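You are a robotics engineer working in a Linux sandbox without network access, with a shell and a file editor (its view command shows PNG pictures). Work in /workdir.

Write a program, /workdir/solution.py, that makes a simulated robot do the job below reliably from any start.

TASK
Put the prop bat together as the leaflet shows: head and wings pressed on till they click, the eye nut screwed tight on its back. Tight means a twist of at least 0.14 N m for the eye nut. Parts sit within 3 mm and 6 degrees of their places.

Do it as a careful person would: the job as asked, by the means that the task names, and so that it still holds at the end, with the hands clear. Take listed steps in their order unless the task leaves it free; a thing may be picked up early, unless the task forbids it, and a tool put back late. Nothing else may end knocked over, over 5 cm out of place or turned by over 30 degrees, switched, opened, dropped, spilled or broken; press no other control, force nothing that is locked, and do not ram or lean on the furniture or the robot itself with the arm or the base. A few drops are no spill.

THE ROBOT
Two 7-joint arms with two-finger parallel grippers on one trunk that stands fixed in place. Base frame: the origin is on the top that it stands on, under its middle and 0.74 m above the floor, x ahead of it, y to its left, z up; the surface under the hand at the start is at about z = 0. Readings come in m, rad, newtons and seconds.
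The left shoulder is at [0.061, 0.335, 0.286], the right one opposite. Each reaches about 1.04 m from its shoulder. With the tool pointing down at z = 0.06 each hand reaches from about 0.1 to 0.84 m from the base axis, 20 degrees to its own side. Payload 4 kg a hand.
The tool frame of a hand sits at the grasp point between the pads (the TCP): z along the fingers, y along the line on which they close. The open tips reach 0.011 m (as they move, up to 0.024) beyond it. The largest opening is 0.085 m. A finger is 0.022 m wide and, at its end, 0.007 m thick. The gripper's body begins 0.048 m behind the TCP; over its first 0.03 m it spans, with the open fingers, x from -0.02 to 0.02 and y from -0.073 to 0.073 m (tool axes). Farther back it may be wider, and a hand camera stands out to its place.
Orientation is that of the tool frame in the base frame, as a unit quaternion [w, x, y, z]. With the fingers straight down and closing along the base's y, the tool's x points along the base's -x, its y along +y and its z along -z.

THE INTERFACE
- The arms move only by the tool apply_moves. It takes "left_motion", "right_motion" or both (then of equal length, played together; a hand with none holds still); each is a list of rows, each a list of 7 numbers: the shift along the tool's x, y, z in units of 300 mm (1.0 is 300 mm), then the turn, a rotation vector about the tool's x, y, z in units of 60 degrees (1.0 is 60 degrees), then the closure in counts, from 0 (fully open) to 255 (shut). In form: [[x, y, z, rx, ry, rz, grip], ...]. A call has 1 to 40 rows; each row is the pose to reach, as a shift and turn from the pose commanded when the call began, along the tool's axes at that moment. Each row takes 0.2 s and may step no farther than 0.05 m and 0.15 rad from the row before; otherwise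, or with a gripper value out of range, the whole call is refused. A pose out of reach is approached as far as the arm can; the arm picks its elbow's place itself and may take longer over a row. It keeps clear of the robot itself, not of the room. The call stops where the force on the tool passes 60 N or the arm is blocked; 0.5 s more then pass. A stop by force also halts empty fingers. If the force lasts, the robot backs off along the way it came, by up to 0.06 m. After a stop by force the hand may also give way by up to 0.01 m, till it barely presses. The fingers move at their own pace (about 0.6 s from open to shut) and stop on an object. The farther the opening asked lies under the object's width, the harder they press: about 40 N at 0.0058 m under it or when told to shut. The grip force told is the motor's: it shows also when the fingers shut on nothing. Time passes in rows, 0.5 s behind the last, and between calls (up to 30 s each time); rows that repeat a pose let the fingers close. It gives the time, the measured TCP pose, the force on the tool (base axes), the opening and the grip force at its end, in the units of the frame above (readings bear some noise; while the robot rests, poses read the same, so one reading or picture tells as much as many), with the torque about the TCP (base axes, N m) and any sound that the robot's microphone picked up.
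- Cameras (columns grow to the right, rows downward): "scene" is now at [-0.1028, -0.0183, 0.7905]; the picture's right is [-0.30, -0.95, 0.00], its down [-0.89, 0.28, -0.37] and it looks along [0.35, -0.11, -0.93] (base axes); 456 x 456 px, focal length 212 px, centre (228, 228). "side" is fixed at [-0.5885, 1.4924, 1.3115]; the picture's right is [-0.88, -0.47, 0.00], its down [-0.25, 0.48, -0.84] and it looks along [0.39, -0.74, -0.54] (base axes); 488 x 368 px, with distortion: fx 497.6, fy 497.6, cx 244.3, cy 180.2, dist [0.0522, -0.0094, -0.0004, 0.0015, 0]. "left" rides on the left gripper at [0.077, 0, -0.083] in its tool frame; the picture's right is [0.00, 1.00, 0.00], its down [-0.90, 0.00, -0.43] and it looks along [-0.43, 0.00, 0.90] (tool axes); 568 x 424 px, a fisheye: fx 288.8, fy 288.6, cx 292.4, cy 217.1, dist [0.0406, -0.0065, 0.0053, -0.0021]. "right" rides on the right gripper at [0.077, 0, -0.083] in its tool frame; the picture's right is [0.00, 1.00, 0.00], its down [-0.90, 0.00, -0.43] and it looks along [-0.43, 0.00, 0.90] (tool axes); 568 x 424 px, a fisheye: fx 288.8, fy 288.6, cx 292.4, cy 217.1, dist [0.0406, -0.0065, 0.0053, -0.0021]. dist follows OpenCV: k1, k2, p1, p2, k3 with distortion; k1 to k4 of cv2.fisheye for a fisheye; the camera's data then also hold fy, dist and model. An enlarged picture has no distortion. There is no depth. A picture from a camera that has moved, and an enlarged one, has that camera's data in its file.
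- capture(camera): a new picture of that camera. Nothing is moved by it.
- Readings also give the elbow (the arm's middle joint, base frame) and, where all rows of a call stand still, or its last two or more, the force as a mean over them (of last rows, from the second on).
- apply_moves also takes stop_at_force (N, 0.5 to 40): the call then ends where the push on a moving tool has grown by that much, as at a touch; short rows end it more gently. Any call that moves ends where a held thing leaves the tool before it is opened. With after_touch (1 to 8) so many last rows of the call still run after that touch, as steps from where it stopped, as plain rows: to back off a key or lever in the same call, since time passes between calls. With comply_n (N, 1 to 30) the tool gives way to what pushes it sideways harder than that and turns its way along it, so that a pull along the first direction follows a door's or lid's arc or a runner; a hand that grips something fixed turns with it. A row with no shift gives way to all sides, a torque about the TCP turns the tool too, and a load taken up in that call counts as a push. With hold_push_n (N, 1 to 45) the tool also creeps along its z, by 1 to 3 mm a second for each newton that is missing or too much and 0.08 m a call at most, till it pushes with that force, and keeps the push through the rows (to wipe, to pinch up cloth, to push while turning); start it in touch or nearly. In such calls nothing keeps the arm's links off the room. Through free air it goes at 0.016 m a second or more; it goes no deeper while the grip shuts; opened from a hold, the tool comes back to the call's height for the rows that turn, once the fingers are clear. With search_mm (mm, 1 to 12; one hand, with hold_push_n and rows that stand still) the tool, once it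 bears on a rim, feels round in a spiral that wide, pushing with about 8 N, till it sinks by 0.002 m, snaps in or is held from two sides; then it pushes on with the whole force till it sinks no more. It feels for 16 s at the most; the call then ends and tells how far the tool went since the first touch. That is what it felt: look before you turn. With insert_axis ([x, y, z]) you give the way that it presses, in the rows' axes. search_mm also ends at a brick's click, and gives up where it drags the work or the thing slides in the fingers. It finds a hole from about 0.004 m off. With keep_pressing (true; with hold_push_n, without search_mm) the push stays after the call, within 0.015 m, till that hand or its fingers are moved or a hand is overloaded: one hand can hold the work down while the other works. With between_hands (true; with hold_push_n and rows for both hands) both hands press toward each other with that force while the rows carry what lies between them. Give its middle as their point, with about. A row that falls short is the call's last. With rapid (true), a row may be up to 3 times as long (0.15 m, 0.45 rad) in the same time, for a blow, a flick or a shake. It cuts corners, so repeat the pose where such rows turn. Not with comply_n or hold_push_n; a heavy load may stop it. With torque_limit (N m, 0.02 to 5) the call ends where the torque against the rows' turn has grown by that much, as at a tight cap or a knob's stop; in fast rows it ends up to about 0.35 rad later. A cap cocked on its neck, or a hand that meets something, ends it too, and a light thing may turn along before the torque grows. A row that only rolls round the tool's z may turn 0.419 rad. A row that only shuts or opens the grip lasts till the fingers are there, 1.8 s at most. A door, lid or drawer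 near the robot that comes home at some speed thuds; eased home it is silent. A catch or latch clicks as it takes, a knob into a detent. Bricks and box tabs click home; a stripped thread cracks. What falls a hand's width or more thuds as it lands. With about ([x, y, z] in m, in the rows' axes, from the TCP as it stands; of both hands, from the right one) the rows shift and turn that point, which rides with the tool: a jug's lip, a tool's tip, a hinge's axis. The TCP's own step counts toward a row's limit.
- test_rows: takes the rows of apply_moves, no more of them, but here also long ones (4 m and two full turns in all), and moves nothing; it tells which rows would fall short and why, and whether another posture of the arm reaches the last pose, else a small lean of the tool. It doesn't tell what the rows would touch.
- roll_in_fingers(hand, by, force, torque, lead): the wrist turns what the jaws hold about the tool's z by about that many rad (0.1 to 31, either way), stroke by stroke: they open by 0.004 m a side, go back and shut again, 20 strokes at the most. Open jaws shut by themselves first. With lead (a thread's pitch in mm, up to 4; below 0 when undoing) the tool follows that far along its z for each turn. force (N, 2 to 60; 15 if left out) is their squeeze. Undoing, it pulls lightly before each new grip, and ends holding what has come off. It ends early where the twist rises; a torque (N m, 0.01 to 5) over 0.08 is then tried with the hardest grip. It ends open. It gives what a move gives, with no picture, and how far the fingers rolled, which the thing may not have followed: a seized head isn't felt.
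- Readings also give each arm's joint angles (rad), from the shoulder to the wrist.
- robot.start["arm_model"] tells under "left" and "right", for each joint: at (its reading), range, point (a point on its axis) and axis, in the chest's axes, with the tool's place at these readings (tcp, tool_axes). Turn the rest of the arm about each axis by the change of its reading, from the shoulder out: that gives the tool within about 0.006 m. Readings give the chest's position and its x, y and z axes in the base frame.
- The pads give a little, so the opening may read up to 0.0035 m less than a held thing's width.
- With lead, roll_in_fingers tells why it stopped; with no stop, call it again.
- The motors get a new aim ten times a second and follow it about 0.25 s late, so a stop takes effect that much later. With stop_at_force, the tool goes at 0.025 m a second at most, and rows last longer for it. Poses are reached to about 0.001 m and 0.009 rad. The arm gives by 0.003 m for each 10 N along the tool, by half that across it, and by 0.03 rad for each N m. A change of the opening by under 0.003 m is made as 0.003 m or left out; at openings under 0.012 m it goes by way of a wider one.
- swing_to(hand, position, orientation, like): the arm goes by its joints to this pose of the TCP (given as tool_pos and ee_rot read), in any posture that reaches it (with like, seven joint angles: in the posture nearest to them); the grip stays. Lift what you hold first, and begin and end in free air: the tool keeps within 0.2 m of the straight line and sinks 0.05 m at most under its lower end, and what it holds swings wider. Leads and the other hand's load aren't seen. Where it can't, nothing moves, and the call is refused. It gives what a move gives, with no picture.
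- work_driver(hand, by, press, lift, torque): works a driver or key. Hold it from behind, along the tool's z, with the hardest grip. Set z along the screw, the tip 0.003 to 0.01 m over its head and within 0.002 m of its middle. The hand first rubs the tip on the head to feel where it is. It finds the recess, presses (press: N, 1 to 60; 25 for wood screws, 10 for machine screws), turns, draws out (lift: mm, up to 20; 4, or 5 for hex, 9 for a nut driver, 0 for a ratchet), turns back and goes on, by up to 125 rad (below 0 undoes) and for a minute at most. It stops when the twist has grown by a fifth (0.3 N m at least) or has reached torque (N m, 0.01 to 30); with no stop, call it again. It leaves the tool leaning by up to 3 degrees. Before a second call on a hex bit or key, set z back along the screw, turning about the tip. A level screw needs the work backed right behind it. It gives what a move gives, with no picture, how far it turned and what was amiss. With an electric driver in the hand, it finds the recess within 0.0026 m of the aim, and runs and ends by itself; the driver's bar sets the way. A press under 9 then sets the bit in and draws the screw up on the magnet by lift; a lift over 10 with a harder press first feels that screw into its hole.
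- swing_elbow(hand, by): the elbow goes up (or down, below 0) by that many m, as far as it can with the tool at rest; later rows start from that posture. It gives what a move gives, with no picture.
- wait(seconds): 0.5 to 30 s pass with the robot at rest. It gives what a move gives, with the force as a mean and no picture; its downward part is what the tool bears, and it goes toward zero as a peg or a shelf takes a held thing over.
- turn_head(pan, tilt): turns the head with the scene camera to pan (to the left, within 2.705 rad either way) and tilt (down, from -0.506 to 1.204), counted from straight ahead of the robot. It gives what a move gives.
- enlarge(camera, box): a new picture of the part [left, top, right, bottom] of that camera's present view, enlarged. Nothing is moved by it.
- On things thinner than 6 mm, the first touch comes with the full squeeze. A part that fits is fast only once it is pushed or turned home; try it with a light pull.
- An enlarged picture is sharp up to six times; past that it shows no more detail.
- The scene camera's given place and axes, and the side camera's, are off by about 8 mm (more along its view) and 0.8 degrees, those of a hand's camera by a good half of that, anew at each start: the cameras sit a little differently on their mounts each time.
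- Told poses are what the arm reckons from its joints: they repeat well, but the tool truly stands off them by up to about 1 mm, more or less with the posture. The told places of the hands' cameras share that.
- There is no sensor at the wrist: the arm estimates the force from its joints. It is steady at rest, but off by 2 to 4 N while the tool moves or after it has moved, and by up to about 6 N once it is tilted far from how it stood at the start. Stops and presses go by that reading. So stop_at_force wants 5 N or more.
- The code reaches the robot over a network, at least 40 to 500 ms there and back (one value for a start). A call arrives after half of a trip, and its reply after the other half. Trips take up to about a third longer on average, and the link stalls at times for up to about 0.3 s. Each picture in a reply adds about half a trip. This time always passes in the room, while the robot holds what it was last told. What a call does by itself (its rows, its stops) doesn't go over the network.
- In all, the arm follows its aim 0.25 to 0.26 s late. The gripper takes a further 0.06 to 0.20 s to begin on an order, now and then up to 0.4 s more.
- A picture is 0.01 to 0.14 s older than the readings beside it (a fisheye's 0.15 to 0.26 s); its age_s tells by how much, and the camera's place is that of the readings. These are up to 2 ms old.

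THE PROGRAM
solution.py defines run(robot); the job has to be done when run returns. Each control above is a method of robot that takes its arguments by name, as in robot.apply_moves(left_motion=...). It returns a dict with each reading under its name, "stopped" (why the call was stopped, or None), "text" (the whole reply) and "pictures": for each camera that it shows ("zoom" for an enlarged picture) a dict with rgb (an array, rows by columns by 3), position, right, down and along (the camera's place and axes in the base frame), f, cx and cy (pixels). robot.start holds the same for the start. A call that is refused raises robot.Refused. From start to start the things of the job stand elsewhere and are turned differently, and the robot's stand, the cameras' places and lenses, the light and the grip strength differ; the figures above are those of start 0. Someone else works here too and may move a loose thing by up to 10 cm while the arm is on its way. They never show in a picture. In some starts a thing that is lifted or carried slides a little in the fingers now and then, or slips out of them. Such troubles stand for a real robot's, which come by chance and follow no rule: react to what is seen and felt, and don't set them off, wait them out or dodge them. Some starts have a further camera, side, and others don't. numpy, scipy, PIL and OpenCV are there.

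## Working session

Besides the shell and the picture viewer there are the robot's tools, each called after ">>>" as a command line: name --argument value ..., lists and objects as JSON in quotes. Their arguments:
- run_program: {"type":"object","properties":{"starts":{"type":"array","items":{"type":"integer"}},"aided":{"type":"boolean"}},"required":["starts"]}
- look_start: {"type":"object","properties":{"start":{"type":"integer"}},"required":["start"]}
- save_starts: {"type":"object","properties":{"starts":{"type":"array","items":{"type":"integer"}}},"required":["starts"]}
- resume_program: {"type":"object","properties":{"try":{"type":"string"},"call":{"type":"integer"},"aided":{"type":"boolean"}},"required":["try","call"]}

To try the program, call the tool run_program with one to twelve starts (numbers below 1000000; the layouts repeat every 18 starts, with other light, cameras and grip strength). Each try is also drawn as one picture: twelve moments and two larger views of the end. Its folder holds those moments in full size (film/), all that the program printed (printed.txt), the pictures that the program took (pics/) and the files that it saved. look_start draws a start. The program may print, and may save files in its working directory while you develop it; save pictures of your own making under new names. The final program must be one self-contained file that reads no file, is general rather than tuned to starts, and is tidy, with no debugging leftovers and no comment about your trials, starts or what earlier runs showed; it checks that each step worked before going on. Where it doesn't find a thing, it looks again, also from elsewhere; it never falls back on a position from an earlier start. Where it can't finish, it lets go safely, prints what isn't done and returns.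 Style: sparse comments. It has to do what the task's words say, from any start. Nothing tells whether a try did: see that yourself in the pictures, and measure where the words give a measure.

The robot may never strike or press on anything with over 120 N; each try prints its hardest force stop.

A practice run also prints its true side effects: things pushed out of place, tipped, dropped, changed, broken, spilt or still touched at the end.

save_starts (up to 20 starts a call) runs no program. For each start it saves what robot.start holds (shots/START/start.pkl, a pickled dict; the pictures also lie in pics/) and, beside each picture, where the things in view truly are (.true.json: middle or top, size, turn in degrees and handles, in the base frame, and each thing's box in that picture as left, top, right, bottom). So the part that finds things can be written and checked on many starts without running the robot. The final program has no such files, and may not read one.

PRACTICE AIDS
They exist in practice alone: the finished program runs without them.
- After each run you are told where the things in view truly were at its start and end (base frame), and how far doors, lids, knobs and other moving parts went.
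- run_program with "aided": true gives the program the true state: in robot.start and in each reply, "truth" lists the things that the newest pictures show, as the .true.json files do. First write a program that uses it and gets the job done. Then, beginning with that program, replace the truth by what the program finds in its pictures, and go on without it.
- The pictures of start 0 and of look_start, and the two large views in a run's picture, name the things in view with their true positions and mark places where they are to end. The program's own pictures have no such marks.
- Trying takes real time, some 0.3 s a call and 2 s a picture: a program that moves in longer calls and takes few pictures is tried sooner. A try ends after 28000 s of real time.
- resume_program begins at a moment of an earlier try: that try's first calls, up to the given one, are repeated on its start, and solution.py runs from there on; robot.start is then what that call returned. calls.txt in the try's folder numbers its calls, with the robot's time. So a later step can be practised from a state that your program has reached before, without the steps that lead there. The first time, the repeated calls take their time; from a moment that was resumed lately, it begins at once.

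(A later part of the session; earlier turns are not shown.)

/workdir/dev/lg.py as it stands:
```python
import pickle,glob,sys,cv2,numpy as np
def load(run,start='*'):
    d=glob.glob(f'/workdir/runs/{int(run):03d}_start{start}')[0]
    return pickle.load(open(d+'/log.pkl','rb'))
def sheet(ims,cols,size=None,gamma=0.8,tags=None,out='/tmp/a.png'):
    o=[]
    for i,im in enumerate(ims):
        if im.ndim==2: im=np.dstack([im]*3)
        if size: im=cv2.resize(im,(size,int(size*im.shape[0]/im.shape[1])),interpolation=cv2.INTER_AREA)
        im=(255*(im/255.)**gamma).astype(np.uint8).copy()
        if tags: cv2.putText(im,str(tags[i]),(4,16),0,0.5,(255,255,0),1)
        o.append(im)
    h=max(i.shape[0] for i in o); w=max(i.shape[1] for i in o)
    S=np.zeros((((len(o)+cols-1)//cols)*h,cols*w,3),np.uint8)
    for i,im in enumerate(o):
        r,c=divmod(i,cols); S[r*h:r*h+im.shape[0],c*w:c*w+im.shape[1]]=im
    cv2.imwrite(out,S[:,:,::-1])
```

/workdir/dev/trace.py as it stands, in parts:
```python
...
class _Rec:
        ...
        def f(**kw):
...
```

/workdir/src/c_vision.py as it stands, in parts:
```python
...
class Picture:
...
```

```bash
cd /workdir; cat src/f_parts.py src/g_plan.py
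```

```text
# ---------------------------------------------------------------- parts

def grasps(centre, closing, variants, width, opening, cost=0.0, mounts=(), up=UP):
    """Tool poses in a part's frame. A variant is a lean about the closing line (degrees), how far the tips go
    past the centre and how far the pads are set aside (mm). Those with a lean in `mounts` can fit the part."""
    closing = unit(closing)
    across = unit(np.cross(up, closing))
    up = np.cross(closing, across)
    for lean, depth, aside in variants:
        z = -(np.cos(lean * DEG) * up + np.sin(lean * DEG) * across)
        at = (centre + z * depth + aside * np.cross(closing, z)) * MM - z * tip_reach(width * MM)
        for y in (closing, -closing):
            yield Grasp(frame(np.cross(y, z), y, z, at), width * MM, opening * MM, lean in mounts, cost)


def either_way(*variants):
    return [*variants, *((-lean, depth, -aside) for lean, depth, aside in variants if lean)]


class Part:
    """`ups` are the part's own directions that may point up as it lies on the table, the usual ones first."""

    def __init__(self, name, shape, ups, usual, holds, seat=(0, 0, 0), push=0):
        self.name, self.shape, self.usual, self.grasps, self.push = name, shape, usual, holds, push
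        self.seat = pose(np.multiply(seat, MM))
        self.rests = [self.laid(unit(up)) for up in ups]
        self.rim = shape.points[np.unique(np.round(shape.points / 0.012), axis=0, return_index=True)[1]]
        self.wobble = 0.3 if usual == 1 else 6
        self.pose, self.mounted, self.doubted = None, False, False
        self.mishaps = np.zeros((2, len(holds)))

    def laid(self, up):
        T = pose(turn=Rotation.align_vectors([UP], [up])[0].as_rotvec())
        return raised(T, -carry(T, self.shape.points)[:, 2].min()) if up[2] < 0.999 else T


def make_parts():
    body = Part('body', Shape(body_hulls(), [rod((0, 0, 0), (0, 0, 12), 48, 24)]), [UP], 1,
                [*grasps((-15, 0, 58), (0, 1, 0), either_way((0, 7, 0), (22, 6, -1), (42, 5, -3)), 38.5, 56)])
    head = Part('head', Shape(head_hulls()),
                [(0, 0.945, 0.326), (0, -0.945, 0.326), UP, (-0.39, 0.87, 0.29), (-0.39, -0.87, 0.29), (-0.76, 0, -0.65),
                 (0.93, 0, -0.35), (-0.72, 0, 0.69), (0.63, 0.76, 0.15), (0.63, -0.76, 0.15)], 3,
                [*grasps((5.5, 0, 21.3), (0.967, 0, -0.255),
                         either_way((0, 6, 0), (18, 6, 0), (36, 6, 0), (52, 5, 0), (70, 5, 0)), 37.4, 52, mounts=[0])],
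                (49, 0, 52), 26)
    wings = []
    for name, sign in (('left wing', 1), ('right wing', -1)):
        holds = grasps((0, sign, 9), (sign, 0, 0), either_way((0, 3.5, 0), (22, 3, -2), (42, 3.5, -5)), 16, 32, mounts=[0, 22])
        holds = [g._replace(cost=0.3 * (g.pose[1, 0] * sign < 0) + 0.3 * abs(g.pose[1, 2])) for g in holds]
        holds += grasps((0, 0, 12), (0, 1, 0), either_way((0, 2.5, 0), (22, 1.5, -5), (42, 2.5, -7)), 16, 32, cost=1.0)
        wings.append(Part(name, Shape(wing_hulls() if sign > 0 else mirrored(wing_hulls())), [UP], 1, holds,
                          (8, 31 * sign, 58), 45))
    lying = (0, 0.978, -0.208)
    nut = Part('eye nut', Shape(nut_hulls(), dark=False), [lying, UP], 2,
               [*grasps((0, 0, 21.5), (1, 0, 0), [(57, 3.2, 8), (62, 3.2, 8), (80, 2.2, 6), (102, 2.4, 0), (130, 2.4, -7)], 28.9, 42),
                *grasps((0, 0, 21.5), (0, 1, 0), either_way((0, 10.5, 0), (25, 7, 0)), 6, 25, mounts=[0]),
                *grasps((0, 0.3, 18), (0, 0.208, 0.978), either_way((0, 3.6, 0), (28, 3, -6)), 36, 50, 0.6, up=lying)],
               (-12, 0, 77))
    return body, head, *wings, nut


# ---------------------------------------------------------------- planning

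HOVER = 0.06
STROKE = np.linspace(0, np.pi, 7)
Move = namedtuple('Move', 'arm grasp target')


def tool_cost(arms, T, opening, obstacles):
    """What it costs each arm to work at these tool poses; the arms are the last axis."""
    strain = np.stack([arm.strain(T) + 0.3 * arm.strain(raised(T, HOVER)) for arm in arms], -1)
    possible = np.isfinite(strain).any(-1)
    strain[possible] += obstacles.hand_cost(T[possible], opening)[:, None]
    return strain


def hold_costs(arms, part, poses, obstacles):
    """Costs of holding the part where it lies on the table, by pose, arm and grasp."""
    costs = np.full((len(poses), 2, len(part.grasps)), np.inf)
    for k, grasp in enumerate(part.grasps):
        T = poses @ grasp.pose
        clear = (carry(T, pad_points(grasp.width, grasp.opening))[..., 2].min(-1) > 0.3 * MM) & (abs(T[:, 2, 1]) < 0.45)
        clear &= T[:, 2, 2] < -0.4
        costs[clear, :, k] = tool_cost(arms, T[clear], grasp.opening, obstacles) + 0.3 * (1 + T[clear, 2, 2:3]) + grasp.cost
    return costs + part.mishaps


def seats(part, body_pose):
    """The poses in which the part may go onto the body; only the nut has a choice."""
    yaws = np.zeros(1) if part.push else np.arange(0, 180, 15) * DEG
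    return (body_pose @ part.seat)[..., None, :, :] @ link(2, yaws)


def mount_costs(arms, part, body_poses, obstacles):
    """Costs of fitting the part, by pose of the body, seat, arm and grasp."""
    goals = seats(part, body_poses)
    costs = np.full(goals.shape[:-2] + (2, len(part.grasps)), np.inf)
    for k, grasp in enumerate(part.grasps):
        if grasp.mounts:
            T = goals @ grasp.pose
            if part.push:
                costs[..., k] = tool_cost(arms, T, grasp.opening, obstacles) + grasp.cost
            else:
                sweep = tool_cost(arms, T[..., None, :, :] @ link(2, STROKE), 0.04, obstacles).max(-2)
                rolls = np.stack([arm.joints(T)[..., 6] for arm in arms], -1)
                costs[..., k] = np.where(rolls > 0, sweep, np.inf)
    return costs + part.mishaps


def spots(floor, near, reach, step, turn):
    """Upright poses over the free table."""
    every = int(round(step / CELL))
    places = GRID[::every, ::every][floor[::every, ::every]]
    places = places[(norm(places - near[:2], axis=1) < reach) & (places[:, 0] > 0.1)]
    poses = link(2, np.tile(np.arange(0, 360, turn) * DEG, (len(places), 1)))
    poses[..., :2, 3] = places[:, None]
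    return poses.reshape(-1, 4, 4)


def cheapest_transfer(poses, holding, finish):
    """poses[0] is where the part lies and the others are where it may be set down; `finish` is the cost of ending
    at each. Gives the cost, arm, grasp and pose of the first of up to three transfers."""
    value = finish[1:]
    for _ in range(2):
        onward = (holding[1:] + value[:, None, None]).min(0, initial=np.inf)
        value = np.minimum(finish[1:], (holding[1:] + onward).min((1, 2)) + 1.5)
    total = holding[0] + holding[1:] + (value + 1.5 * norm(poses[1:, :2, 3] - poses[0, :2, 3], axis=1))[:, None, None] + 1.5
    if not np.isfinite(total).any():
        return np.inf, None, None, None
    place, arm, grasp = np.unravel_index(total.argmin(), total.shape)
    return total.min(), arm, grasp, poses[1 + place]


class Planner:
    def __init__(self, arms, parts):
        self.arms, self.parts, self.body = arms, parts, parts[0]
        self.map(np.zeros(CELLS), np.zeros(CELLS, bool))

    def map(self, heights, bare):
        self.heights = with_robot(heights, [arm.shoulder for arm in self.arms])
        self.floor = ndimage.binary_erosion(bare & (self.heights == 0), np.ones((13, 13)))

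    def obstacles(self, leave_out=(), finished=False):
        """The things on the table; with `finished`, the bat takes the room that it will take in the end."""
        heights = self.heights
        for part in self.parts:
            if self.where(part) is not None and part not in leave_out:
                heights = with_hulls(heights, part.shape.hulls, self.where(part))
            if finished and part.push:
                heights = with_hulls(heights, part.shape.hulls, self.body.pose @ part.seat)
        return Obstacles(heights)

    def where(self, part):
        if part.mounted:
            return None if self.body.pose is None else self.body.pose @ part.seat
        return part.pose

    def bat(self):
        return [part for part in self.parts if part.mounted or part is self.body]

    def next_move(self, part, ahead=False):
        """Either the grasp and seat that fit the part, or a place to set it down on the way there.
        Planning `ahead` leaves the part where it can be taken beside the finished bat."""
        fitting = mount_costs(self.arms, part, self.body.pose, self.obstacles([part, *self.bat()]))
        now, later = self.obstacles([part]), self.obstacles([part], True)
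        poses = spots(self.floor, self.body.pose[:3, 3], 0.6, 0.04, 30)
        if part.pose[2, 2] < 0.95:
            poses = np.concatenate([poses, poses @ flat(*-part.pose[:2, 3], 0) @ part.pose])
        poses = np.concatenate([part.pose[None], poses[later.bare(poses, part.rim)]])
        holding = hold_costs(self.arms, part, poses, later)
        present = hold_costs(self.arms, part, poses[:1], now)[0]
        if not ahead:
            holding[0] = present
        direct = np.where(poses[:, 2, 2, None, None] > 0.95, holding + fitting.min(0), np.inf)
        finish = direct.min((1, 2)) + norm(poses[:, :2, 3] - self.body.pose[:2, 3], axis=1)
        holding[0] = present
        cost, arm, grasp, target = cheapest_transfer(poses, holding, finish)
        if cost < finish[0]:
            return Move(self.arms[arm], part.grasps[grasp], target), False
        if not np.isfinite(finish[0]):
            raise Setback(f'no way to take the {part.name} and fit it')
        arm, grasp = np.unravel_index(direct[0].argmin(), direct[0].shape)
        return Move(self.arms[arm], part.grasps[grasp], fitting[:, arm, grasp].argmin()), True

    def body_move(self):
        """The shortest move of the body that leaves room for all that goes on it, or None if there is room."""
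        body, fixed = self.body, Obstacles(self.heights)
        wanted = [part for part in self.parts[1:] if not part.mounted]

        def costs(poses):
            total = np.zeros(len(poses))
            for part in self.parts[1:4]:
                for yaw in (0, -12 * DEG):
                    total += fixed.cost(poses @ link(2, yaw) @ part.seat, part.rim) * (1 + (yaw == 0))
            for part in wanted:
                possible = np.isfinite(total)
                total[possible] += mount_costs(self.arms, part, poses[possible], fixed).min((1, 2, 3), initial=np.inf)
            return total

        here = costs(body.pose[None])[0]
        if here < 1.5:
            return None
        others = self.obstacles(self.bat())
        poses = spots(self.floor, body.pose[:3, 3], 0.2, 0.02, 20)
        poses = np.concatenate([body.pose[None], poses[others.cost(poses, body.rim, 0) < 1]])
        finish = costs(poses) + 10 * norm(poses[:, :2, 3] - body.pose[:2, 3], axis=1) + 0.3 * abs(
            turn_of(inv(body.pose) @ poses)[:, 2])
        for part in wanted:
            finish += 15 * (0.16 - norm(poses[:, :2, 3] - part.pose[:2, 3], axis=1)).clip(0)
        cost, arm, grasp, target = cheapest_transfer(poses, hold_costs(self.arms, body, poses, others), finish)
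        return Move(self.arms[arm], body.grasps[grasp], target) if cost < here + 1 else None
```

```bash
cd /workdir; cat src/h_job.py; cat dev/trace.py dev/build.sh dev/ns.py
```

```text
# ---------------------------------------------------------------- the job

WIDE = (8, 8, 6, 4, 4, 2.5, 1.5, 1, 0.6, 0.6)
PEG = 9 * MM
THREAD, PITCH = 5.4 * MM, 1 * MM
STATIONS = [(1, -0.2), (1, 0.05), (1, -0.45), (1, -0.7), (0, -0.2), (0, 0.05), (0, 0.3), (0, 0.55)]


class Job:
    def __init__(self, robot):
        self.arms = [Arm(robot, side) for side in ('left', 'right')]
        self.parts = make_parts()
        self.body, self.nut = self.parts[0], self.parts[-1]
        self.planner = Planner(self.arms, self.parts)
        self.tight = False

    def bring(self, arm, goal):
        """Brings the empty hand to a pose, with the other arm out of the way."""
        obstacles = self.planner.obstacles()
        self.arms[arm is self.arms[0]].park(obstacles)
        arm.swing(goal if goal[2, 3] > arm.HIGH - MM else arm.above(goal), obstacles)
        if arm.count:
            arm.grip(arm.OPEN)
        if goal[2, 3] < arm.HIGH - MM:
            arm.travel(goal, obstacles)

    # Finding

    def apart_from(self, picture, *parts):
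        for other in self.parts:
            if self.planner.where(other) is not None and other not in parts:
                picture = picture.without(other.shape, self.planner.where(other))
        return picture

    def examine(self, arm, part, guess, rests=()):
        """Looks closely at where a loose part should lie. Gives its pose, or None if it is not there."""
        shape, group = (self.bat_shape(), self.planner.bat()) if part is self.body else (part.shape, [part])
        picture = self.apart_from(arm.look(carry(guess, shape.points), 0.02), *group)
        doubt = (10, 10, 0.5, part.wobble, part.wobble, 15)
        best = fit([(picture, shape)], guess, doubt, WIDE)
        if best.matched < 0.85 and len(rests):
            for _, T in sorted(search(picture, shape, rests, shape.centre(guess), 0.025), key=lambda f: -f[0])[:3]:
                if T is not None:
                    best = max(best, fit([(picture, shape)], T, doubt), key=lambda f: f.matched * (f.seen > 0.4))
        return best.pose if best.matched > 0.7 and best.seen > 0.4 else None

    def bat_shape(self):
        hulls = [h / MM for h in self.body.shape.hulls]
        added = [carry(p.seat, h) / MM for p in self.parts if p.mounted and p.push for h in p.shape.hulls]
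        return Shape(hulls[:self.body.shape.shown] + added, hulls[self.body.shape.shown:])

    def scan(self, station, x=0.36, every_rest=False):
        """Takes a picture from above the table and looks in it for the parts whose place is not known."""
        arm, y = self.arms[station[0]], station[1]
        side = np.sign(arm.shoulder[1])
        self.bring(arm, flat(x, y, side * np.pi / 2, arm.HIGH) @ FINGERS_DOWN)
        if not arm.calibrated:
            arm.calibrate()
        view = arm.capture()
        if arm.tint is None:
            arm.tint = np.median(warmth(view)[20:220, 200:400])
        view.ground = bare_table(view, arm.tint)
        tiles = [np.array([a, y - side * b, 0]) for a in (0.13, 0.36) for b in (-0.06, 0.15)]
        for part in self.parts:
            if part.pose is None:
                shape = self.bat_shape() if part is self.body else part.shape
                rests = part.rests if every_rest else part.rests[:part.usual]
                picture = self.apart_from(view, *self.planner.bat()) if part is self.body else self.apart_from(view)
                found = [max(search(picture, shape, rests, tile, 0.12), key=lambda f: f[0]) for tile in tiles]
                for score, T in sorted(found, key=lambda f: -f[0])[:2]:
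                    if score > 0.6 and part.pose is None:
                        part.pose = self.examine(arm, part, T, rests)
        return view

    def find_missing(self, near=-0.2):
        for x in (0.36, 0.27):
            for station in sorted(STATIONS, key=lambda s: abs(s[1] + 0.1 * s[0] - 0.05 - near)):
                if all(part.pose is not None for part in self.parts):
                    return
                try:
                    self.scan(station, x, True)
                except Setback:
                    continue

    def survey(self):
        for arm in self.arms:
            arm.rise(self.planner.obstacles())
        views = [self.scan(station) for station in STATIONS]
        self.find_missing()
        for view in views:
            for part in self.parts:
                if part.pose is not None:
                    view.ground |= view.without(part.shape, part.pose, 10 * MM).hidden & ~view.hidden
        self.planner.map(*carve(views))

    # Handling

    def take(self, part, move):
        """Picks the part up. Gives its pose in the hand, or None if it lay otherwise than planned for."""
        arm, grasp = move.arm, move.grasp
        planned = part.pose
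        self.bring(arm, raised(planned @ grasp.pose, HOVER))
        part.pose = self.examine(arm, part, planned, part.rests)
        if part.pose is None:
            self.find_missing(planned[1, 3])
            return None
        shift, turn = apart(planned @ grasp.pose, part.pose @ grasp.pose)
        if shift > 12 * MM or turn > 15 * DEG:
            return None
        goal = part.pose @ grasp.pose
        goal = raised(goal, max(0, MM - carry(goal, pad_points(grasp.width, grasp.opening))[:, 2].min()))
        arm.grip(grasp.opening)
        arm.move(backed_off(goal, 0.04))
        arm.move(backed_off(goal, 0.005), 0.01, stop_at_force=15)
        arm.settle(backed_off(goal, 0.005))
        arm.move(goal)
        arm.grip(0)
        if abs(arm.gap - grasp.width) > 3.5 * MM:
            self.let_go(arm, grasp)
            raise Setback(f'the {part.name} was not gripped well')
        held = inv(arm.pose) @ part.pose
        return pose((0, -(held @ grasp.pose)[1, 3], 0)) @ held

    def let_go(self, arm, grasp):
        arm.grip(grasp.opening)
        arm.move(backed_off(arm.pose, 0.05))

    def in_hand(self, arm, part, held):
        """Where the part sits in the fingers now."""
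        tool = arm.pose
        group = self.planner.bat() if part is self.body else [part]
        picture = self.apart_from(arm.look(carry(tool @ held, part.rim)), *group)
        pivot = tool @ pose((0, 0, tip_reach(arm.gap) - 5 * MM))
        best = fit([(picture, part.shape)], tool @ held, (1.5, 0.3, 1.5, 1.5, 5, 1.5), pivot=pivot)
        for turn in (0, 15, -15, 30, -30):
            if best.matched < 0.75:
                guess = pivot @ pose(turn=(0, turn * DEG, 0)) @ inv(pivot) @ tool @ held
                other = fit([(picture, part.shape)], guess, (5, 0.3, 5, 2, 10, 2), WIDE, pivot)
                best = other if other.matched > best.matched + 0.1 else best
        return inv(tool) @ best.pose if best.matched > 0.6 else held

    def carry_to(self, arm, part, held, goal):
        if arm.pose[2, 3] < goal[2, 3] + 0.2 and carry(arm.pose @ held, part.rim)[:, 2].min() < 0.015:
            arm.move(raised(arm.pose, 0.01 if part is self.body else 0.025))
        arm.travel(goal, self.planner.obstacles([part]), carry(held, part.rim))

    def set_down(self, arm, part, grasp, held, target):
        self.carry_to(arm, part, held, raised(target @ inv(held), 0.012 if part is self.body else 0.03))
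        held = self.in_hand(arm, part, held)
        goal = target @ inv(held)
        goal = raised(goal, max(0, MM - carry(goal, pad_points(grasp.width))[:, 2].min()))
        arm.move(raised(goal, 0.006))
        arm.settle(raised(goal, 0.006))
        arm.move(raised(goal, -0.5 * MM), 0.003)
        self.let_go(arm, grasp)
        part.pose = target

    def viewpoint(self, arm, part, held, goal):
        """A pose near the body from which both it and the part in the hand show well."""
        obstacles, bat, best = self.planner.obstacles([part]), self.bat_shape(), (-np.inf, raised(goal, 0.06))
        blank = dict(arm.lens)
        for x in (-0.06, 0, 0.06):
            for y in (-0.06, 0, 0.06):
                T = raised(goal @ pose((x, y, 0)), 0.06)
                picture = Picture(blank, T @ arm.camera).without(fingers(arm.gap), T)
                shares = [np.mean(sample(picture.without(*other).hidden, outline(picture, *one)[1][None], 1) < 0.5)
                          for one, other in itertools.permutations([(bat, self.body.pose), (part.shape, T @ held)])]
                score = min(shares[0], 0.7) + 2 * shares[1] - norm((x, y)) - arm.strain(T) - obstacles.hand_cost(T, arm.gap)
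                best = max(best, (score, T), key=lambda b: b[0])
        return best[1]

    def line_up(self, arm, part, held, seat):
        """Holds the part just over its peg or stud. Gives the tool pose at which it will be home."""
        def home():
            return seats(part, self.body.pose)[seat] @ inv(held)

        self.carry_to(arm, part, held, self.viewpoint(arm, part, held, home()))
        held = self.in_hand(arm, part, held)
        bat = self.bat_shape()
        picture = arm.look(carry(self.body.pose, bat.points)).without(part.shape, arm.pose @ held)
        found = fit([(self.apart_from(picture, part, *self.planner.bat()), bat)], self.body.pose,
                    (10, 10, 0.7, 0.2, 0.2, 10), WIDE)
        if found.matched < 0.7:
            self.body.doubted = True
            raise Setback('the body is not where it was')
        self.body.pose = found.pose
        arm.move(raised(home(), 0.05))
        arm.move(raised(home(), PEG + 4 * MM))
        arm.settle(raised(home(), PEG + 4 * MM))
        return home(), held

    def press_on(self, arm, part, grasp, held):
        for _ in range(3):
            home, held = self.line_up(arm, part, held, 0)
            idle, asked = arm.reading('force')[2], arm.pose[2, 3]
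            clicked = False
            while not clicked and arm.reading('force')[2] - idle < part.push and asked > home[2, 3] - 0.018:
                step = max(asked - home[2, 3] - 4 * MM, 1.5 * MM)
                clicked = 'snap' in arm.nudge(-step * UP)['text']
                asked -= step
            arm.nudge(UP * max(arm.pose[2, 3] - asked, 0.1 * MM))
            if clicked:
                part.mounted = True
                return self.let_go(arm, grasp)
            arm.move(raised(arm.pose, 0.03), 0.005)
        raise Setback(f'the {part.name} did not click')

    def bat_yaw(self, arm):
        bat = self.bat_shape()
        picture = self.apart_from(arm.capture(), *self.planner.bat(), self.nut)
        stud = self.body.pose @ self.nut.seat
        found = max((fit([(picture, bat)], stud @ flat(0, 0, -turn * DEG) @ inv(self.nut.seat), (3, 3, 0.5, 0.2, 0.2, 10),
                         WIDE, stud) for turn in (0, 6, 12)), key=lambda f: f.matched)
        if found.matched > 0.5:
            self.body.pose = found.pose
        return yaw_of(self.body.pose)

    def screw_on(self, arm, grasp, held, seat):
        nut = self.nut
        home, held = self.line_up(arm, nut, held, seat)
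        axis = home @ held

        def tool(angle, height):
            return raised(axis @ flat(0, 0, -angle) @ inv(held), height)

        def turn(start, end, high, low):
            arm.follow([tool(*step) for step in np.linspace((start, high), (end, low), 10)[1:]])

        def regrip(height):
            arm.grip(0.04)
            turn(np.pi, 0, height, height)
            arm.settle(tool(0, height))
            arm.grip(0)
            if abs(arm.gap - grasp.width) > 2.5 * MM:
                raise Setback('the eye nut does not sit on the stud')

        height = THREAD
        arm.move(tool(0, height - 1.5 * MM), 0.002)
        nut.mounted = True
        for _ in range(9):
            turn(0, np.pi, arm.pose[2, 3] - home[2, 3], arm.pose[2, 3] - home[2, 3] - PITCH / 2)
            height -= PITCH / 2
            regrip(height)
        first = self.bat_yaw(arm)
        for _ in range(6):
            arm.nudge(-2.5 * MM * UP)
            for _ in range(12):
                arm.apply([[0, 0, 0, 0, 0, k * 5 / 60, arm.count] for k in (1, 2, 3, 3, 3)])
                if wrap(first - self.bat_yaw(arm)) > 4 * DEG:
                    self.tight = True
                    arm.nudge(2.5 * MM * UP)
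                    return self.let_go(arm, grasp)
            arm.nudge(2 * MM * UP)
            height = max(height - PITCH / 2, 0)
            regrip(height)
        raise Setback('the eye nut did not come tight')

    def step(self, part, move, final):
        held = self.take(part, move)
        if held is None:
            return
        arm, grasp, source = move.arm, move.grasp, part.pose
        try:
            if not final:
                self.set_down(arm, part, grasp, held, move.target)
            elif part.push:
                self.press_on(arm, part, grasp, held)
            else:
                self.screw_on(arm, grasp, held, move.target)
        except Setback:
            if not part.mounted and abs(arm.gap - grasp.width) < 4 * MM:
                self.set_down(arm, part, grasp, held, source)
            else:
                self.let_go(arm, grasp)
            raise

    def work_on(self, part, ahead=False):
        """Fits the part, or with `ahead` only lays it ready."""
        for _ in range(10):
            if part.mounted or part.pose is None or self.body.pose is None:
                return
            move = None
            try:
                if self.body.doubted:
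                    self.body.doubted, near, self.body.pose = False, self.body.pose[1, 3], None
                    self.find_missing(near)
                    continue
                subject, final = self.body, False
                move = None if any(p.mounted for p in self.parts) else self.planner.body_move()
                if move is None:
                    subject, (move, final) = part, self.planner.next_move(part, ahead)
                if ahead and final:
                    return
                self.step(subject, move, final)
            except Setback as setback:
                print(setback)
                if move is None:
                    return
                subject.mishaps[self.arms.index(move.arm), [g is move.grasp for g in subject.grasps]] += 0.5

    def assemble(self):
        self.survey()
        for part in self.parts[1:]:
            self.work_on(part, ahead=True)
        for part in self.parts[1:]:
            self.work_on(part)
            if not part.mounted:
                break

    def clear_hands(self):
        for arm in self.arms:
            arm.park(self.planner.obstacles())


def backed_off(T, distance):
    """The pose from which the fingers come to T: up, within the plane of the pads."""
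    return pose(distance * unit(UP - T[2, 1] * T[:3, 1])) @ T


def run(robot):
    job = Job(robot)
    try:
        job.assemble()
        job.clear_hands()
    except (Setback, robot.Refused) as trouble:
        print('Stopped:', trouble)
    undone = [part.name for part in job.parts[1:] if not part.mounted or part is job.nut and not job.tight]
    print('Not done: ' + ', '.join(undone) if undone else 'The bat is assembled.')

# ---- development only: tracing
import pickle as _pk, time as _time, traceback as _tb, zlib as _zl
np.set_printoptions(precision=1, suppress=True, linewidth=220)
_F = open('trace.txt', 'w'); _S = dict(n=0, depth=0, truth={}, pic=0, fits=[], job=None)
_NM = {'body':'bat body','head':'bat head','left wing':'left bat wing','right wing':'right bat wing','eye nut':'eye nut'}
_MID = {'head':[5.3,0,24.7],'eye nut':[0,0,18.7],'body':[-1.6,0,42],'left wing':[-4.3,63.5,7.7],'right wing':[-4.3,-63.5,7.7]}
def _log(*a): print(f"{_S['n']:4d}", ' ' * _S['depth'], *a, file=_F, flush=True)
class _Rec:
    def __init__(s, r): s.__dict__['r'] = r
    def __getattr__(s, n):
        v = getattr(s.r, n)
        if n in ('start', 'Refused'): return v
        def f(**kw):
            _S['n'] += 1
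            try: o = v(**kw)
            except s.r.Refused as e: _log('REFUSED', n, str(e)[:200]); raise
            if n in ('capture', 'enlarge'):
                _S['pic'] += 1; _S['truth'] = {t['name']: t for t in o.get('truth') or []}
            elif n == 'test_rows':
                if 'every row' not in o['text']: _log('TEST', o['text'][:260].replace('\n', ' '))
            else:
                x = [l for l in o['text'].split('\n') if 'heard' in l or 'out of reach' in l]
                if o['stopped'] or x: _log('EVENT', n, str(o['stopped'])[:150], x)
            return o
        return f
def _err(name, T):
    t = _S['truth'].get(_NM[name])
    if not t or T is None: return ''
    c = carry(T, np.array([_MID[name]]) * MM)[0]
    return f"err {(c - t['centre']) / MM} yaw {wrap(yaw_of(T) - t['yaw'] * DEG) / DEG:.1f} tilt {np.arccos(np.clip(T[2,2],-1,1)) / DEG:.1f}/{t['tilt']}"
def _p(T): return 'None' if T is None else f'{T[:3,3] / MM} y{yaw_of(T) / DEG:.0f} t{np.arccos(np.clip(T[2,2],-1,1)) / DEG:.0f}'
def _wrap(cls, name, before=None, after=None):
    old = getattr(cls, name)
    def new(*a, **k):
        if before: _log(name, before(*a, **k))
        _S['depth'] += 1
        try: r = old(*a, **k)
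        except Setback as e:
            _S['depth'] -= 1
            if not hasattr(e, 'told'): e.told = 1; _log('SETBACK in', name, e)
            raise
        _S['depth'] -= 1
        if after: _log(name, '->', after(r, *a, **k))
        return r
    setattr(cls, name, new)
_fit = fit
def fit(sights, T, doubt, *a, **k):
    r = _fit(sights, T, doubt, *a, **k); _S['last'] = r
    _S.setdefault('q', []).append(f'{r.matched:.2f}/{r.seen:.2f}')
    p, sh = sights[0]
    _S['fits'].append(dict(n=_S['n'], pic=_S['pic'], camera=p.camera, hidden=_zl.compress(np.packbits(p.hidden).tobytes()), guess=T, doubt=doubt, args=a, kw=k, result=tuple(r),
                           lens={x: y for x, y in p.data.items() if x != 'rgb'}, uv=outline(p, sh, r.pose)[1].astype(np.float16), points=len(sh.points), truth=_S['truth']))
    _S.setdefault('rgb', {}).setdefault(_S['pic'], cv2.imencode('.png', p.data['rgb'])[1]) if len(sights) == 1 else None
    return r
def _q():
    q = _S.pop('q', []); return f"pic {_S['pic']} q " + ' '.join(q)
def _st(arm): return f"z {arm.pose[2,3] / MM:.1f} F {arm.reading('force')} gap {arm.gap / MM:.1f} g {float(arm.reading('gripper_force')):.0f}"
_wrap(Job, 'scan', lambda s, st, *a: st)
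_wrap(Arm, 'calibrate', None, lambda r, s: f'{s.calibrated} {_q()}')
_wrap(Job, 'examine', None, lambda r, s, arm, part, guess, *a: f'{part.name} {_p(r)} {_q()} {_err(part.name, r)}' + ('' if r is not None else ' guess ' + _err(part.name, guess)))
_wrap(Job, 'step', lambda s, part, m, final: f"{part.name} {m.arm.side} g{[g is m.grasp for g in part.grasps].index(True)} " + (f'seat {m.target}' if final else '> ' + _p(m.target)))
_wrap(Job, 'take', None, lambda r, s, part, m: 'None' if r is None else f"{_st(m.arm)} off {(r @ m.grasp.pose)[:3,3] / MM} {turn_of(r @ m.grasp.pose) / DEG} q3 {m.arm.reading('joint angles')[2]:.1f}")
def _ih(r, s, arm, part, held):
    c = pose((0, 0, tip_reach(arm.gap) - 5 * MM)); D = inv(c) @ r @ inv(held) @ c
    return f'{_q()} moved {D[:3,3] / MM} {turn_of(D) / DEG} {_err(part.name, arm.pose @ r)} gap {arm.gap / MM:.1f}'
_wrap(Job, 'in_hand', None, _ih)
_wrap(Job, 'line_up', None, lambda r, s, arm, part, held, seat: f"{_q()} body {_err('body', s.body.pose)} off {(arm.pose[:3,3] - r[0][:3,3]) / MM} home z {r[0][2,3] / MM:.1f} {_st(arm)}")
_wrap(Arm, 'nudge', None, lambda r, s, shift, *a, **k: f'{np.asarray(shift) / MM} {_st(s)}')
_wrap(Job, 'bat_yaw', None, lambda r, s, arm: f"{r / DEG:.1f} {_q()} {_st(arm)} Tz {arm.reading('torque')[2]:.2f} " + ' '.join(f"{n[:3]} {t['yaw']} {t['centre'][2]}" for n, t in _S['truth'].items() if n in ('eye nut', 'bat body')))
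_wrap(Job, 'find_missing', lambda s, *a: [p.name for p in s.parts if p.pose is None])
for _n in ('travel', 'follow', 'swing', 'rise'): _wrap(Arm, _n)
for _n in ('next_move',): _wrap(Planner, _n)
_wrap(Job, 'press_on'); _wrap(Job, 'screw_on')
_init = Job.__init__
def _i(s, r): _init(s, r); _S['job'] = s
Job.__init__ = _i
_run = run
def run(robot):
    t0 = _time.process_time()
    try: _run(_Rec(robot))
    except Exception: _log(_tb.format_exc()); print(_tb.format_exc()[-400:])
    j = _S['job']; _log('END', [(p.name, p.mounted) for p in j.parts[1:]], j.tight, f"cpu {_time.process_time() - t0:.0f} pics {_S['pic']}")
    _pk.dump(dict(fits=_S['fits'], rgb=_S.get('rgb'), heights=j.planner.heights.astype(np.float16), floor=j.planner.floor), open('fits.pkl', 'wb'))
#!/bin/bash
cd /workdir
if [ "$1" = final ]; then cat src/*.py > solution.py; else cat src/*.py dev/trace.py > solution.py; fi
python -m py_compile solution.py && wc -l solution.py
import sys,glob
sys.path.insert(0,'/workdir/dev')
from lg import *
for _f in sorted(glob.glob('/workdir/src/*.py')): exec(compile(open(_f).read(),_f,'exec'))
np.set_printoptions(precision=2,suppress=True,linewidth=200)
def toolpose(o,side):
    w,x,y,z=o[side+'_ee_rot']; return pose(o[side+'_tool_pos'],Rotation.from_quat([x,y,z,w]).as_rotvec())
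def shots(run,start):
    st,L=load(run,start); last=st; out=[]
    for n,kw,o in L:
        if 'left_tool_pos' in o: last=o
        if n in('capture','enlarge'):
            s=kw['camera']; out.append(dict(kind=n,side=s,box=kw.get('box'),data=list(o['pictures'].values())[0],tool=toolpose(last,s),gap=last[s+'_finger_gap'],truth=o.get('truth')))
    return st,out
MID={'bat head':[5.3,0,24.7],'eye nut':[0,0,18.7],'bat body':[-1.6,0,42],'left bat wing':[-4.3,63.5,7.7],'right bat wing':[-4.3,-63.5,7.7]}
def truepose(t):
    T=flat(0,0,t['yaw']*DEG)@pose(turn=(t['tilt']*DEG,0,0)); T[:3,3]=np.array(t['centre'])-T[:3,:3]@MID[t['name']]*MM; return T
def draw(pic,shape,T,im=None,col=(0,255,0)):
    im=pic.data['rgb'].copy() if im is None else im
    for u in outline(pic,shape,T)[1]:
        x,y=np.round(u).astype(int)
        if 0<=y<im.shape[0] and 0<=x<im.shape[1]: im[y:y+1+(im.shape[0]>450),x:x+1+(im.shape[0]>450)]=col if not pic.hidden[y,x] else (255,0,0)
    return im
def mapim(h,floor=None):
    im=cv2.applyColorMap(np.clip(h/0.3*255,0,255).astype(np.uint8),cv2.COLORMAP_JET)[:,:,::-1].copy(); im[h==0]=(90,90,90)
    if floor is not None: im[floor&(h==0)]=230
    return np.ascontiguousarray(im[::-1,::-1])
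RUNS=[(17,18)]+[(18,s) for s in (19,20,21,22,23,24,25,26,27,30,31,32)]
```

View /workdir/runs/019_start1/film.png

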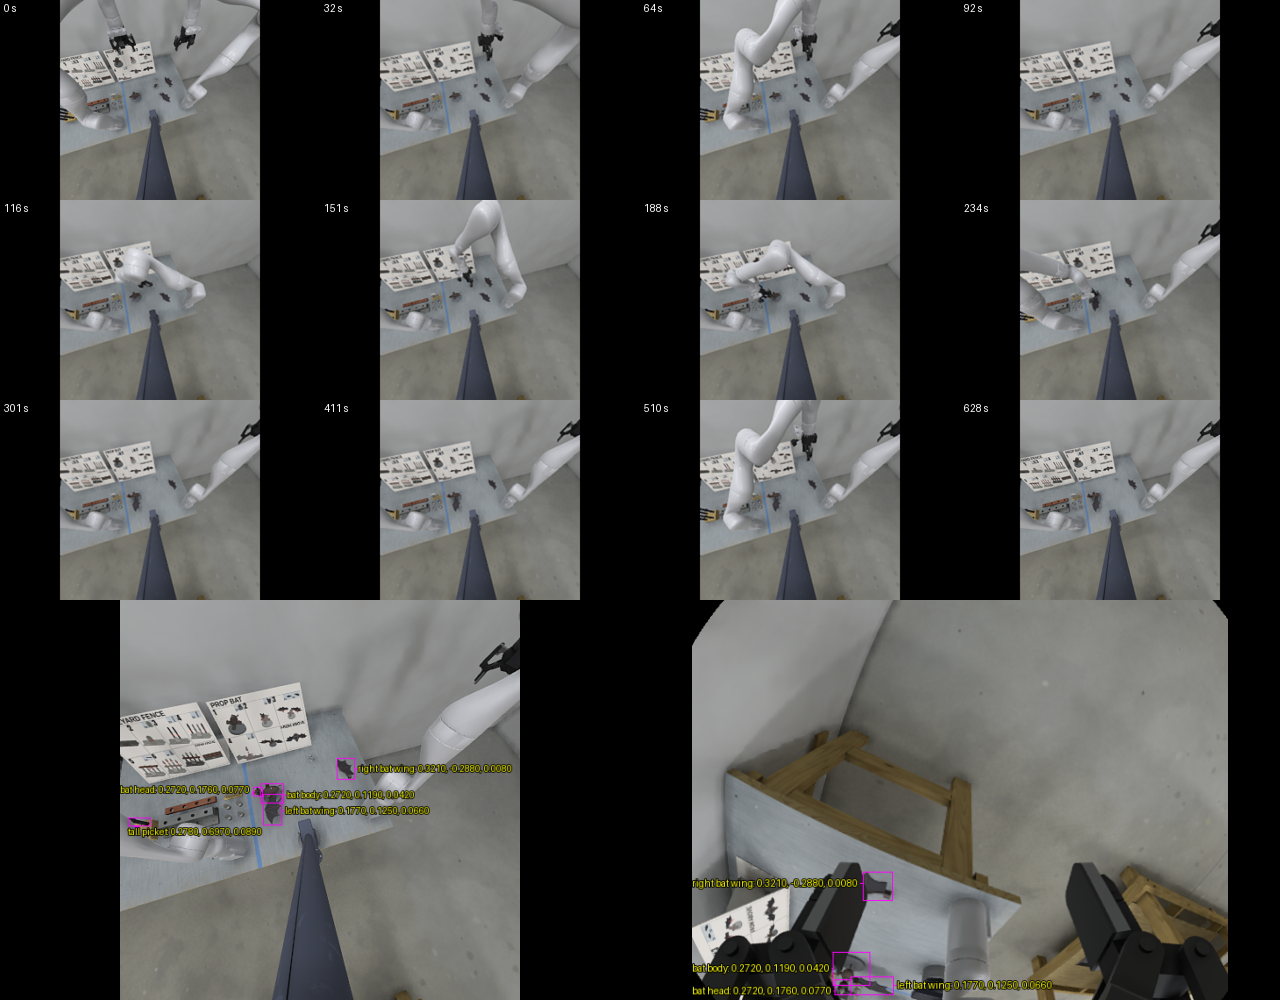

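```bash
cd /workdir; ls runs/019_start1/pics | head -70 | tr '\n' ' '; sed -n 160,192p runs/019_start1/calls.txt; cat runs/019_start1/printed.txt; cat dev/lg.py
```

```text
000_left.json 000_left.png 000_right.json 000_right.png 000_scene.json 000_scene.png 000_side.json 000_side.png 007_zoom.json 007_zoom.png 010_zoom.json 010_zoom.png 012_zoom.json 012_zoom.png 013_right.json 013_right.png 014_zoom.json 014_zoom.png 015_zoom.json 015_zoom.png 016_zoom.json 016_zoom.png 018_zoom.json 018_zoom.png 023_right.json 023_right.png 024_zoom.json 024_zoom.png 029_right.json 029_right.png 034_right.json 034_right.png 040_zoom.json 040_zoom.png 044_zoom.json 044_zoom.png 045_zoom.json 045_zoom.png 046_left.json 046_left.png 051_left.json 051_left.png 056_left.json 056_left.png 061_left.json 061_left.png 070_zoom.json 070_zoom.png 084_zoom.json 084_zoom.png 104_zoom.json 104_zoom.png 120_zoom.json 120_zoom.png 121_zoom.json 121_zoom.png 153_zoom.json 153_zoom.png 168_zoom.json 168_zoom.png 169_zoom.json 169_zoom.png 199_zoom.json 199_zoom.png 224_zoom.json 224_zoom.png 232_left.json 232_left.png 233_zoom.json 233_zoom.png 160 254.6 s apply_moves
161 255.1 s test_rows
162 257.2 s apply_moves
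163 268.3 s swing_to
164 269.9 s apply_moves
165 270.8 s apply_moves
166 271.1 s test_rows
167 273.4 s apply_moves
168 273.6 s enlarge
169 275.3 s apply_moves
170 276.2 s apply_moves
171 277.5 s apply_moves
172 279.9 s apply_moves
173 281.0 s apply_moves
174 282.1 s apply_moves
175 283.2 s apply_moves
176 284.4 s apply_moves
177 285.5 s apply_moves
178 286.8 s apply_moves
179 287.7 s apply_moves
180 289.0 s apply_moves
181 289.9 s apply_moves
182 291.5 s apply_moves
183 292.1 s test_rows
184 294.4 s apply_moves
185 301.0 s swing_to
186 305.2 s swing_to
187 306.5 s apply_moves
188 307.5 s apply_moves
189 307.7 s test_rows
190 310.0 s apply_moves
191 310.2 s enlarge
192 310.8 s test_rows
no way to take the eye nut and fit it
the right wing was not gripped well
Not done: right wing, eye nut
import pickle,glob,sys,cv2,numpy as np
def load(run,start='*'):
    d=glob.glob(f'/workdir/runs/{int(run):03d}_start{start}')[0]
    return pickle.load(open(d+'/log.pkl','rb'))
def sheet(ims,cols,size=None,gamma=0.8,tags=None,out='/tmp/a.png'):
    o=[]
    for i,im in enumerate(ims):
        if im.ndim==2: im=np.dstack([im]*3)
        if size: im=cv2.resize(im,(size,int(size*im.shape[0]/im.shape[1])),interpolation=cv2.INTER_AREA)
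        im=(255*(im/255.)**gamma).astype(np.uint8).copy()
        if tags: cv2.putText(im,str(tags[i]),(4,16),0,0.5,(255,255,0),1)
        o.append(im)
    h=max(i.shape[0] for i in o); w=max(i.shape[1] for i in o)
    S=np.zeros((((len(o)+cols-1)//cols)*h,cols*w,3),np.uint8)
    for i,im in enumerate(o):
        r,c=divmod(i,cols); S[r*h:r*h+im.shape[0],c*w:c*w+im.shape[1]]=im
    cv2.imwrite(out,S[:,:,::-1])
```

```bash
cd /workdir; cat > dev/fv.py <<'E'
# usage: fv.py run start fitidx... | 'pic:a,b'
import sys,pickle,zlib
from ns import *
def loadfits(run,start='*'):
    d=glob.glob(f'/workdir/runs/{int(run):03d}_start{start}')[0]
    return pickle.load(open(d+'/fits.pkl','rb'))
def getpic(D,f):
    rgb=cv2.imdecode(D['rgb'][f['pic']],1)
    p=Picture(dict(f['lens'],rgb=rgb),f['camera'])
    p.hidden=np.unpackbits(np.frombuffer(zlib.decompress(f['hidden']),np.uint8))[:rgb.shape[0]*rgb.shape[1]].reshape(rgb.shape[:2])>0
    return p
def show(D,f):
    p=getpic(D,f); im=p.data['rgb'].copy()
    edge=p.hidden^ndimage.binary_erosion(p.hidden); im[edge]=(0,120,255)
    for u in f['uv'].astype(float):
        x,y=np.round(u).astype(int)
        if 0<=y<im.shape[0] and 0<=x<im.shape[1]: im[y:y+2,x:x+2]=(255,0,0) if p.hidden[y,x] else (0,255,0)
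    return im
if __name__=='__main__':
    D=loadfits(sys.argv[1],sys.argv[2]); pics=[int(a) for a in sys.argv[3].split(',')]
    fs=[]
    for n in pics:
        c=[f for f in D['fits'] if f['pic']==n]
        fs+= c if len(sys.argv)>4 else [max(c,key=lambda f:f['result'][1])]
    sheet([show(D,f) for f in fs],min(3,len(fs)),size=440,tags=[f"p{f['pic']} {f['result'][1]:.2f}/{f['result'][2]:.2f}" for f in fs])
E
python dev/fv.py 19 1 8,25,28,29,32,26; sed -n 168,182p runs/019_start1/calls.txt | head -0
```

```text
(no output)
```

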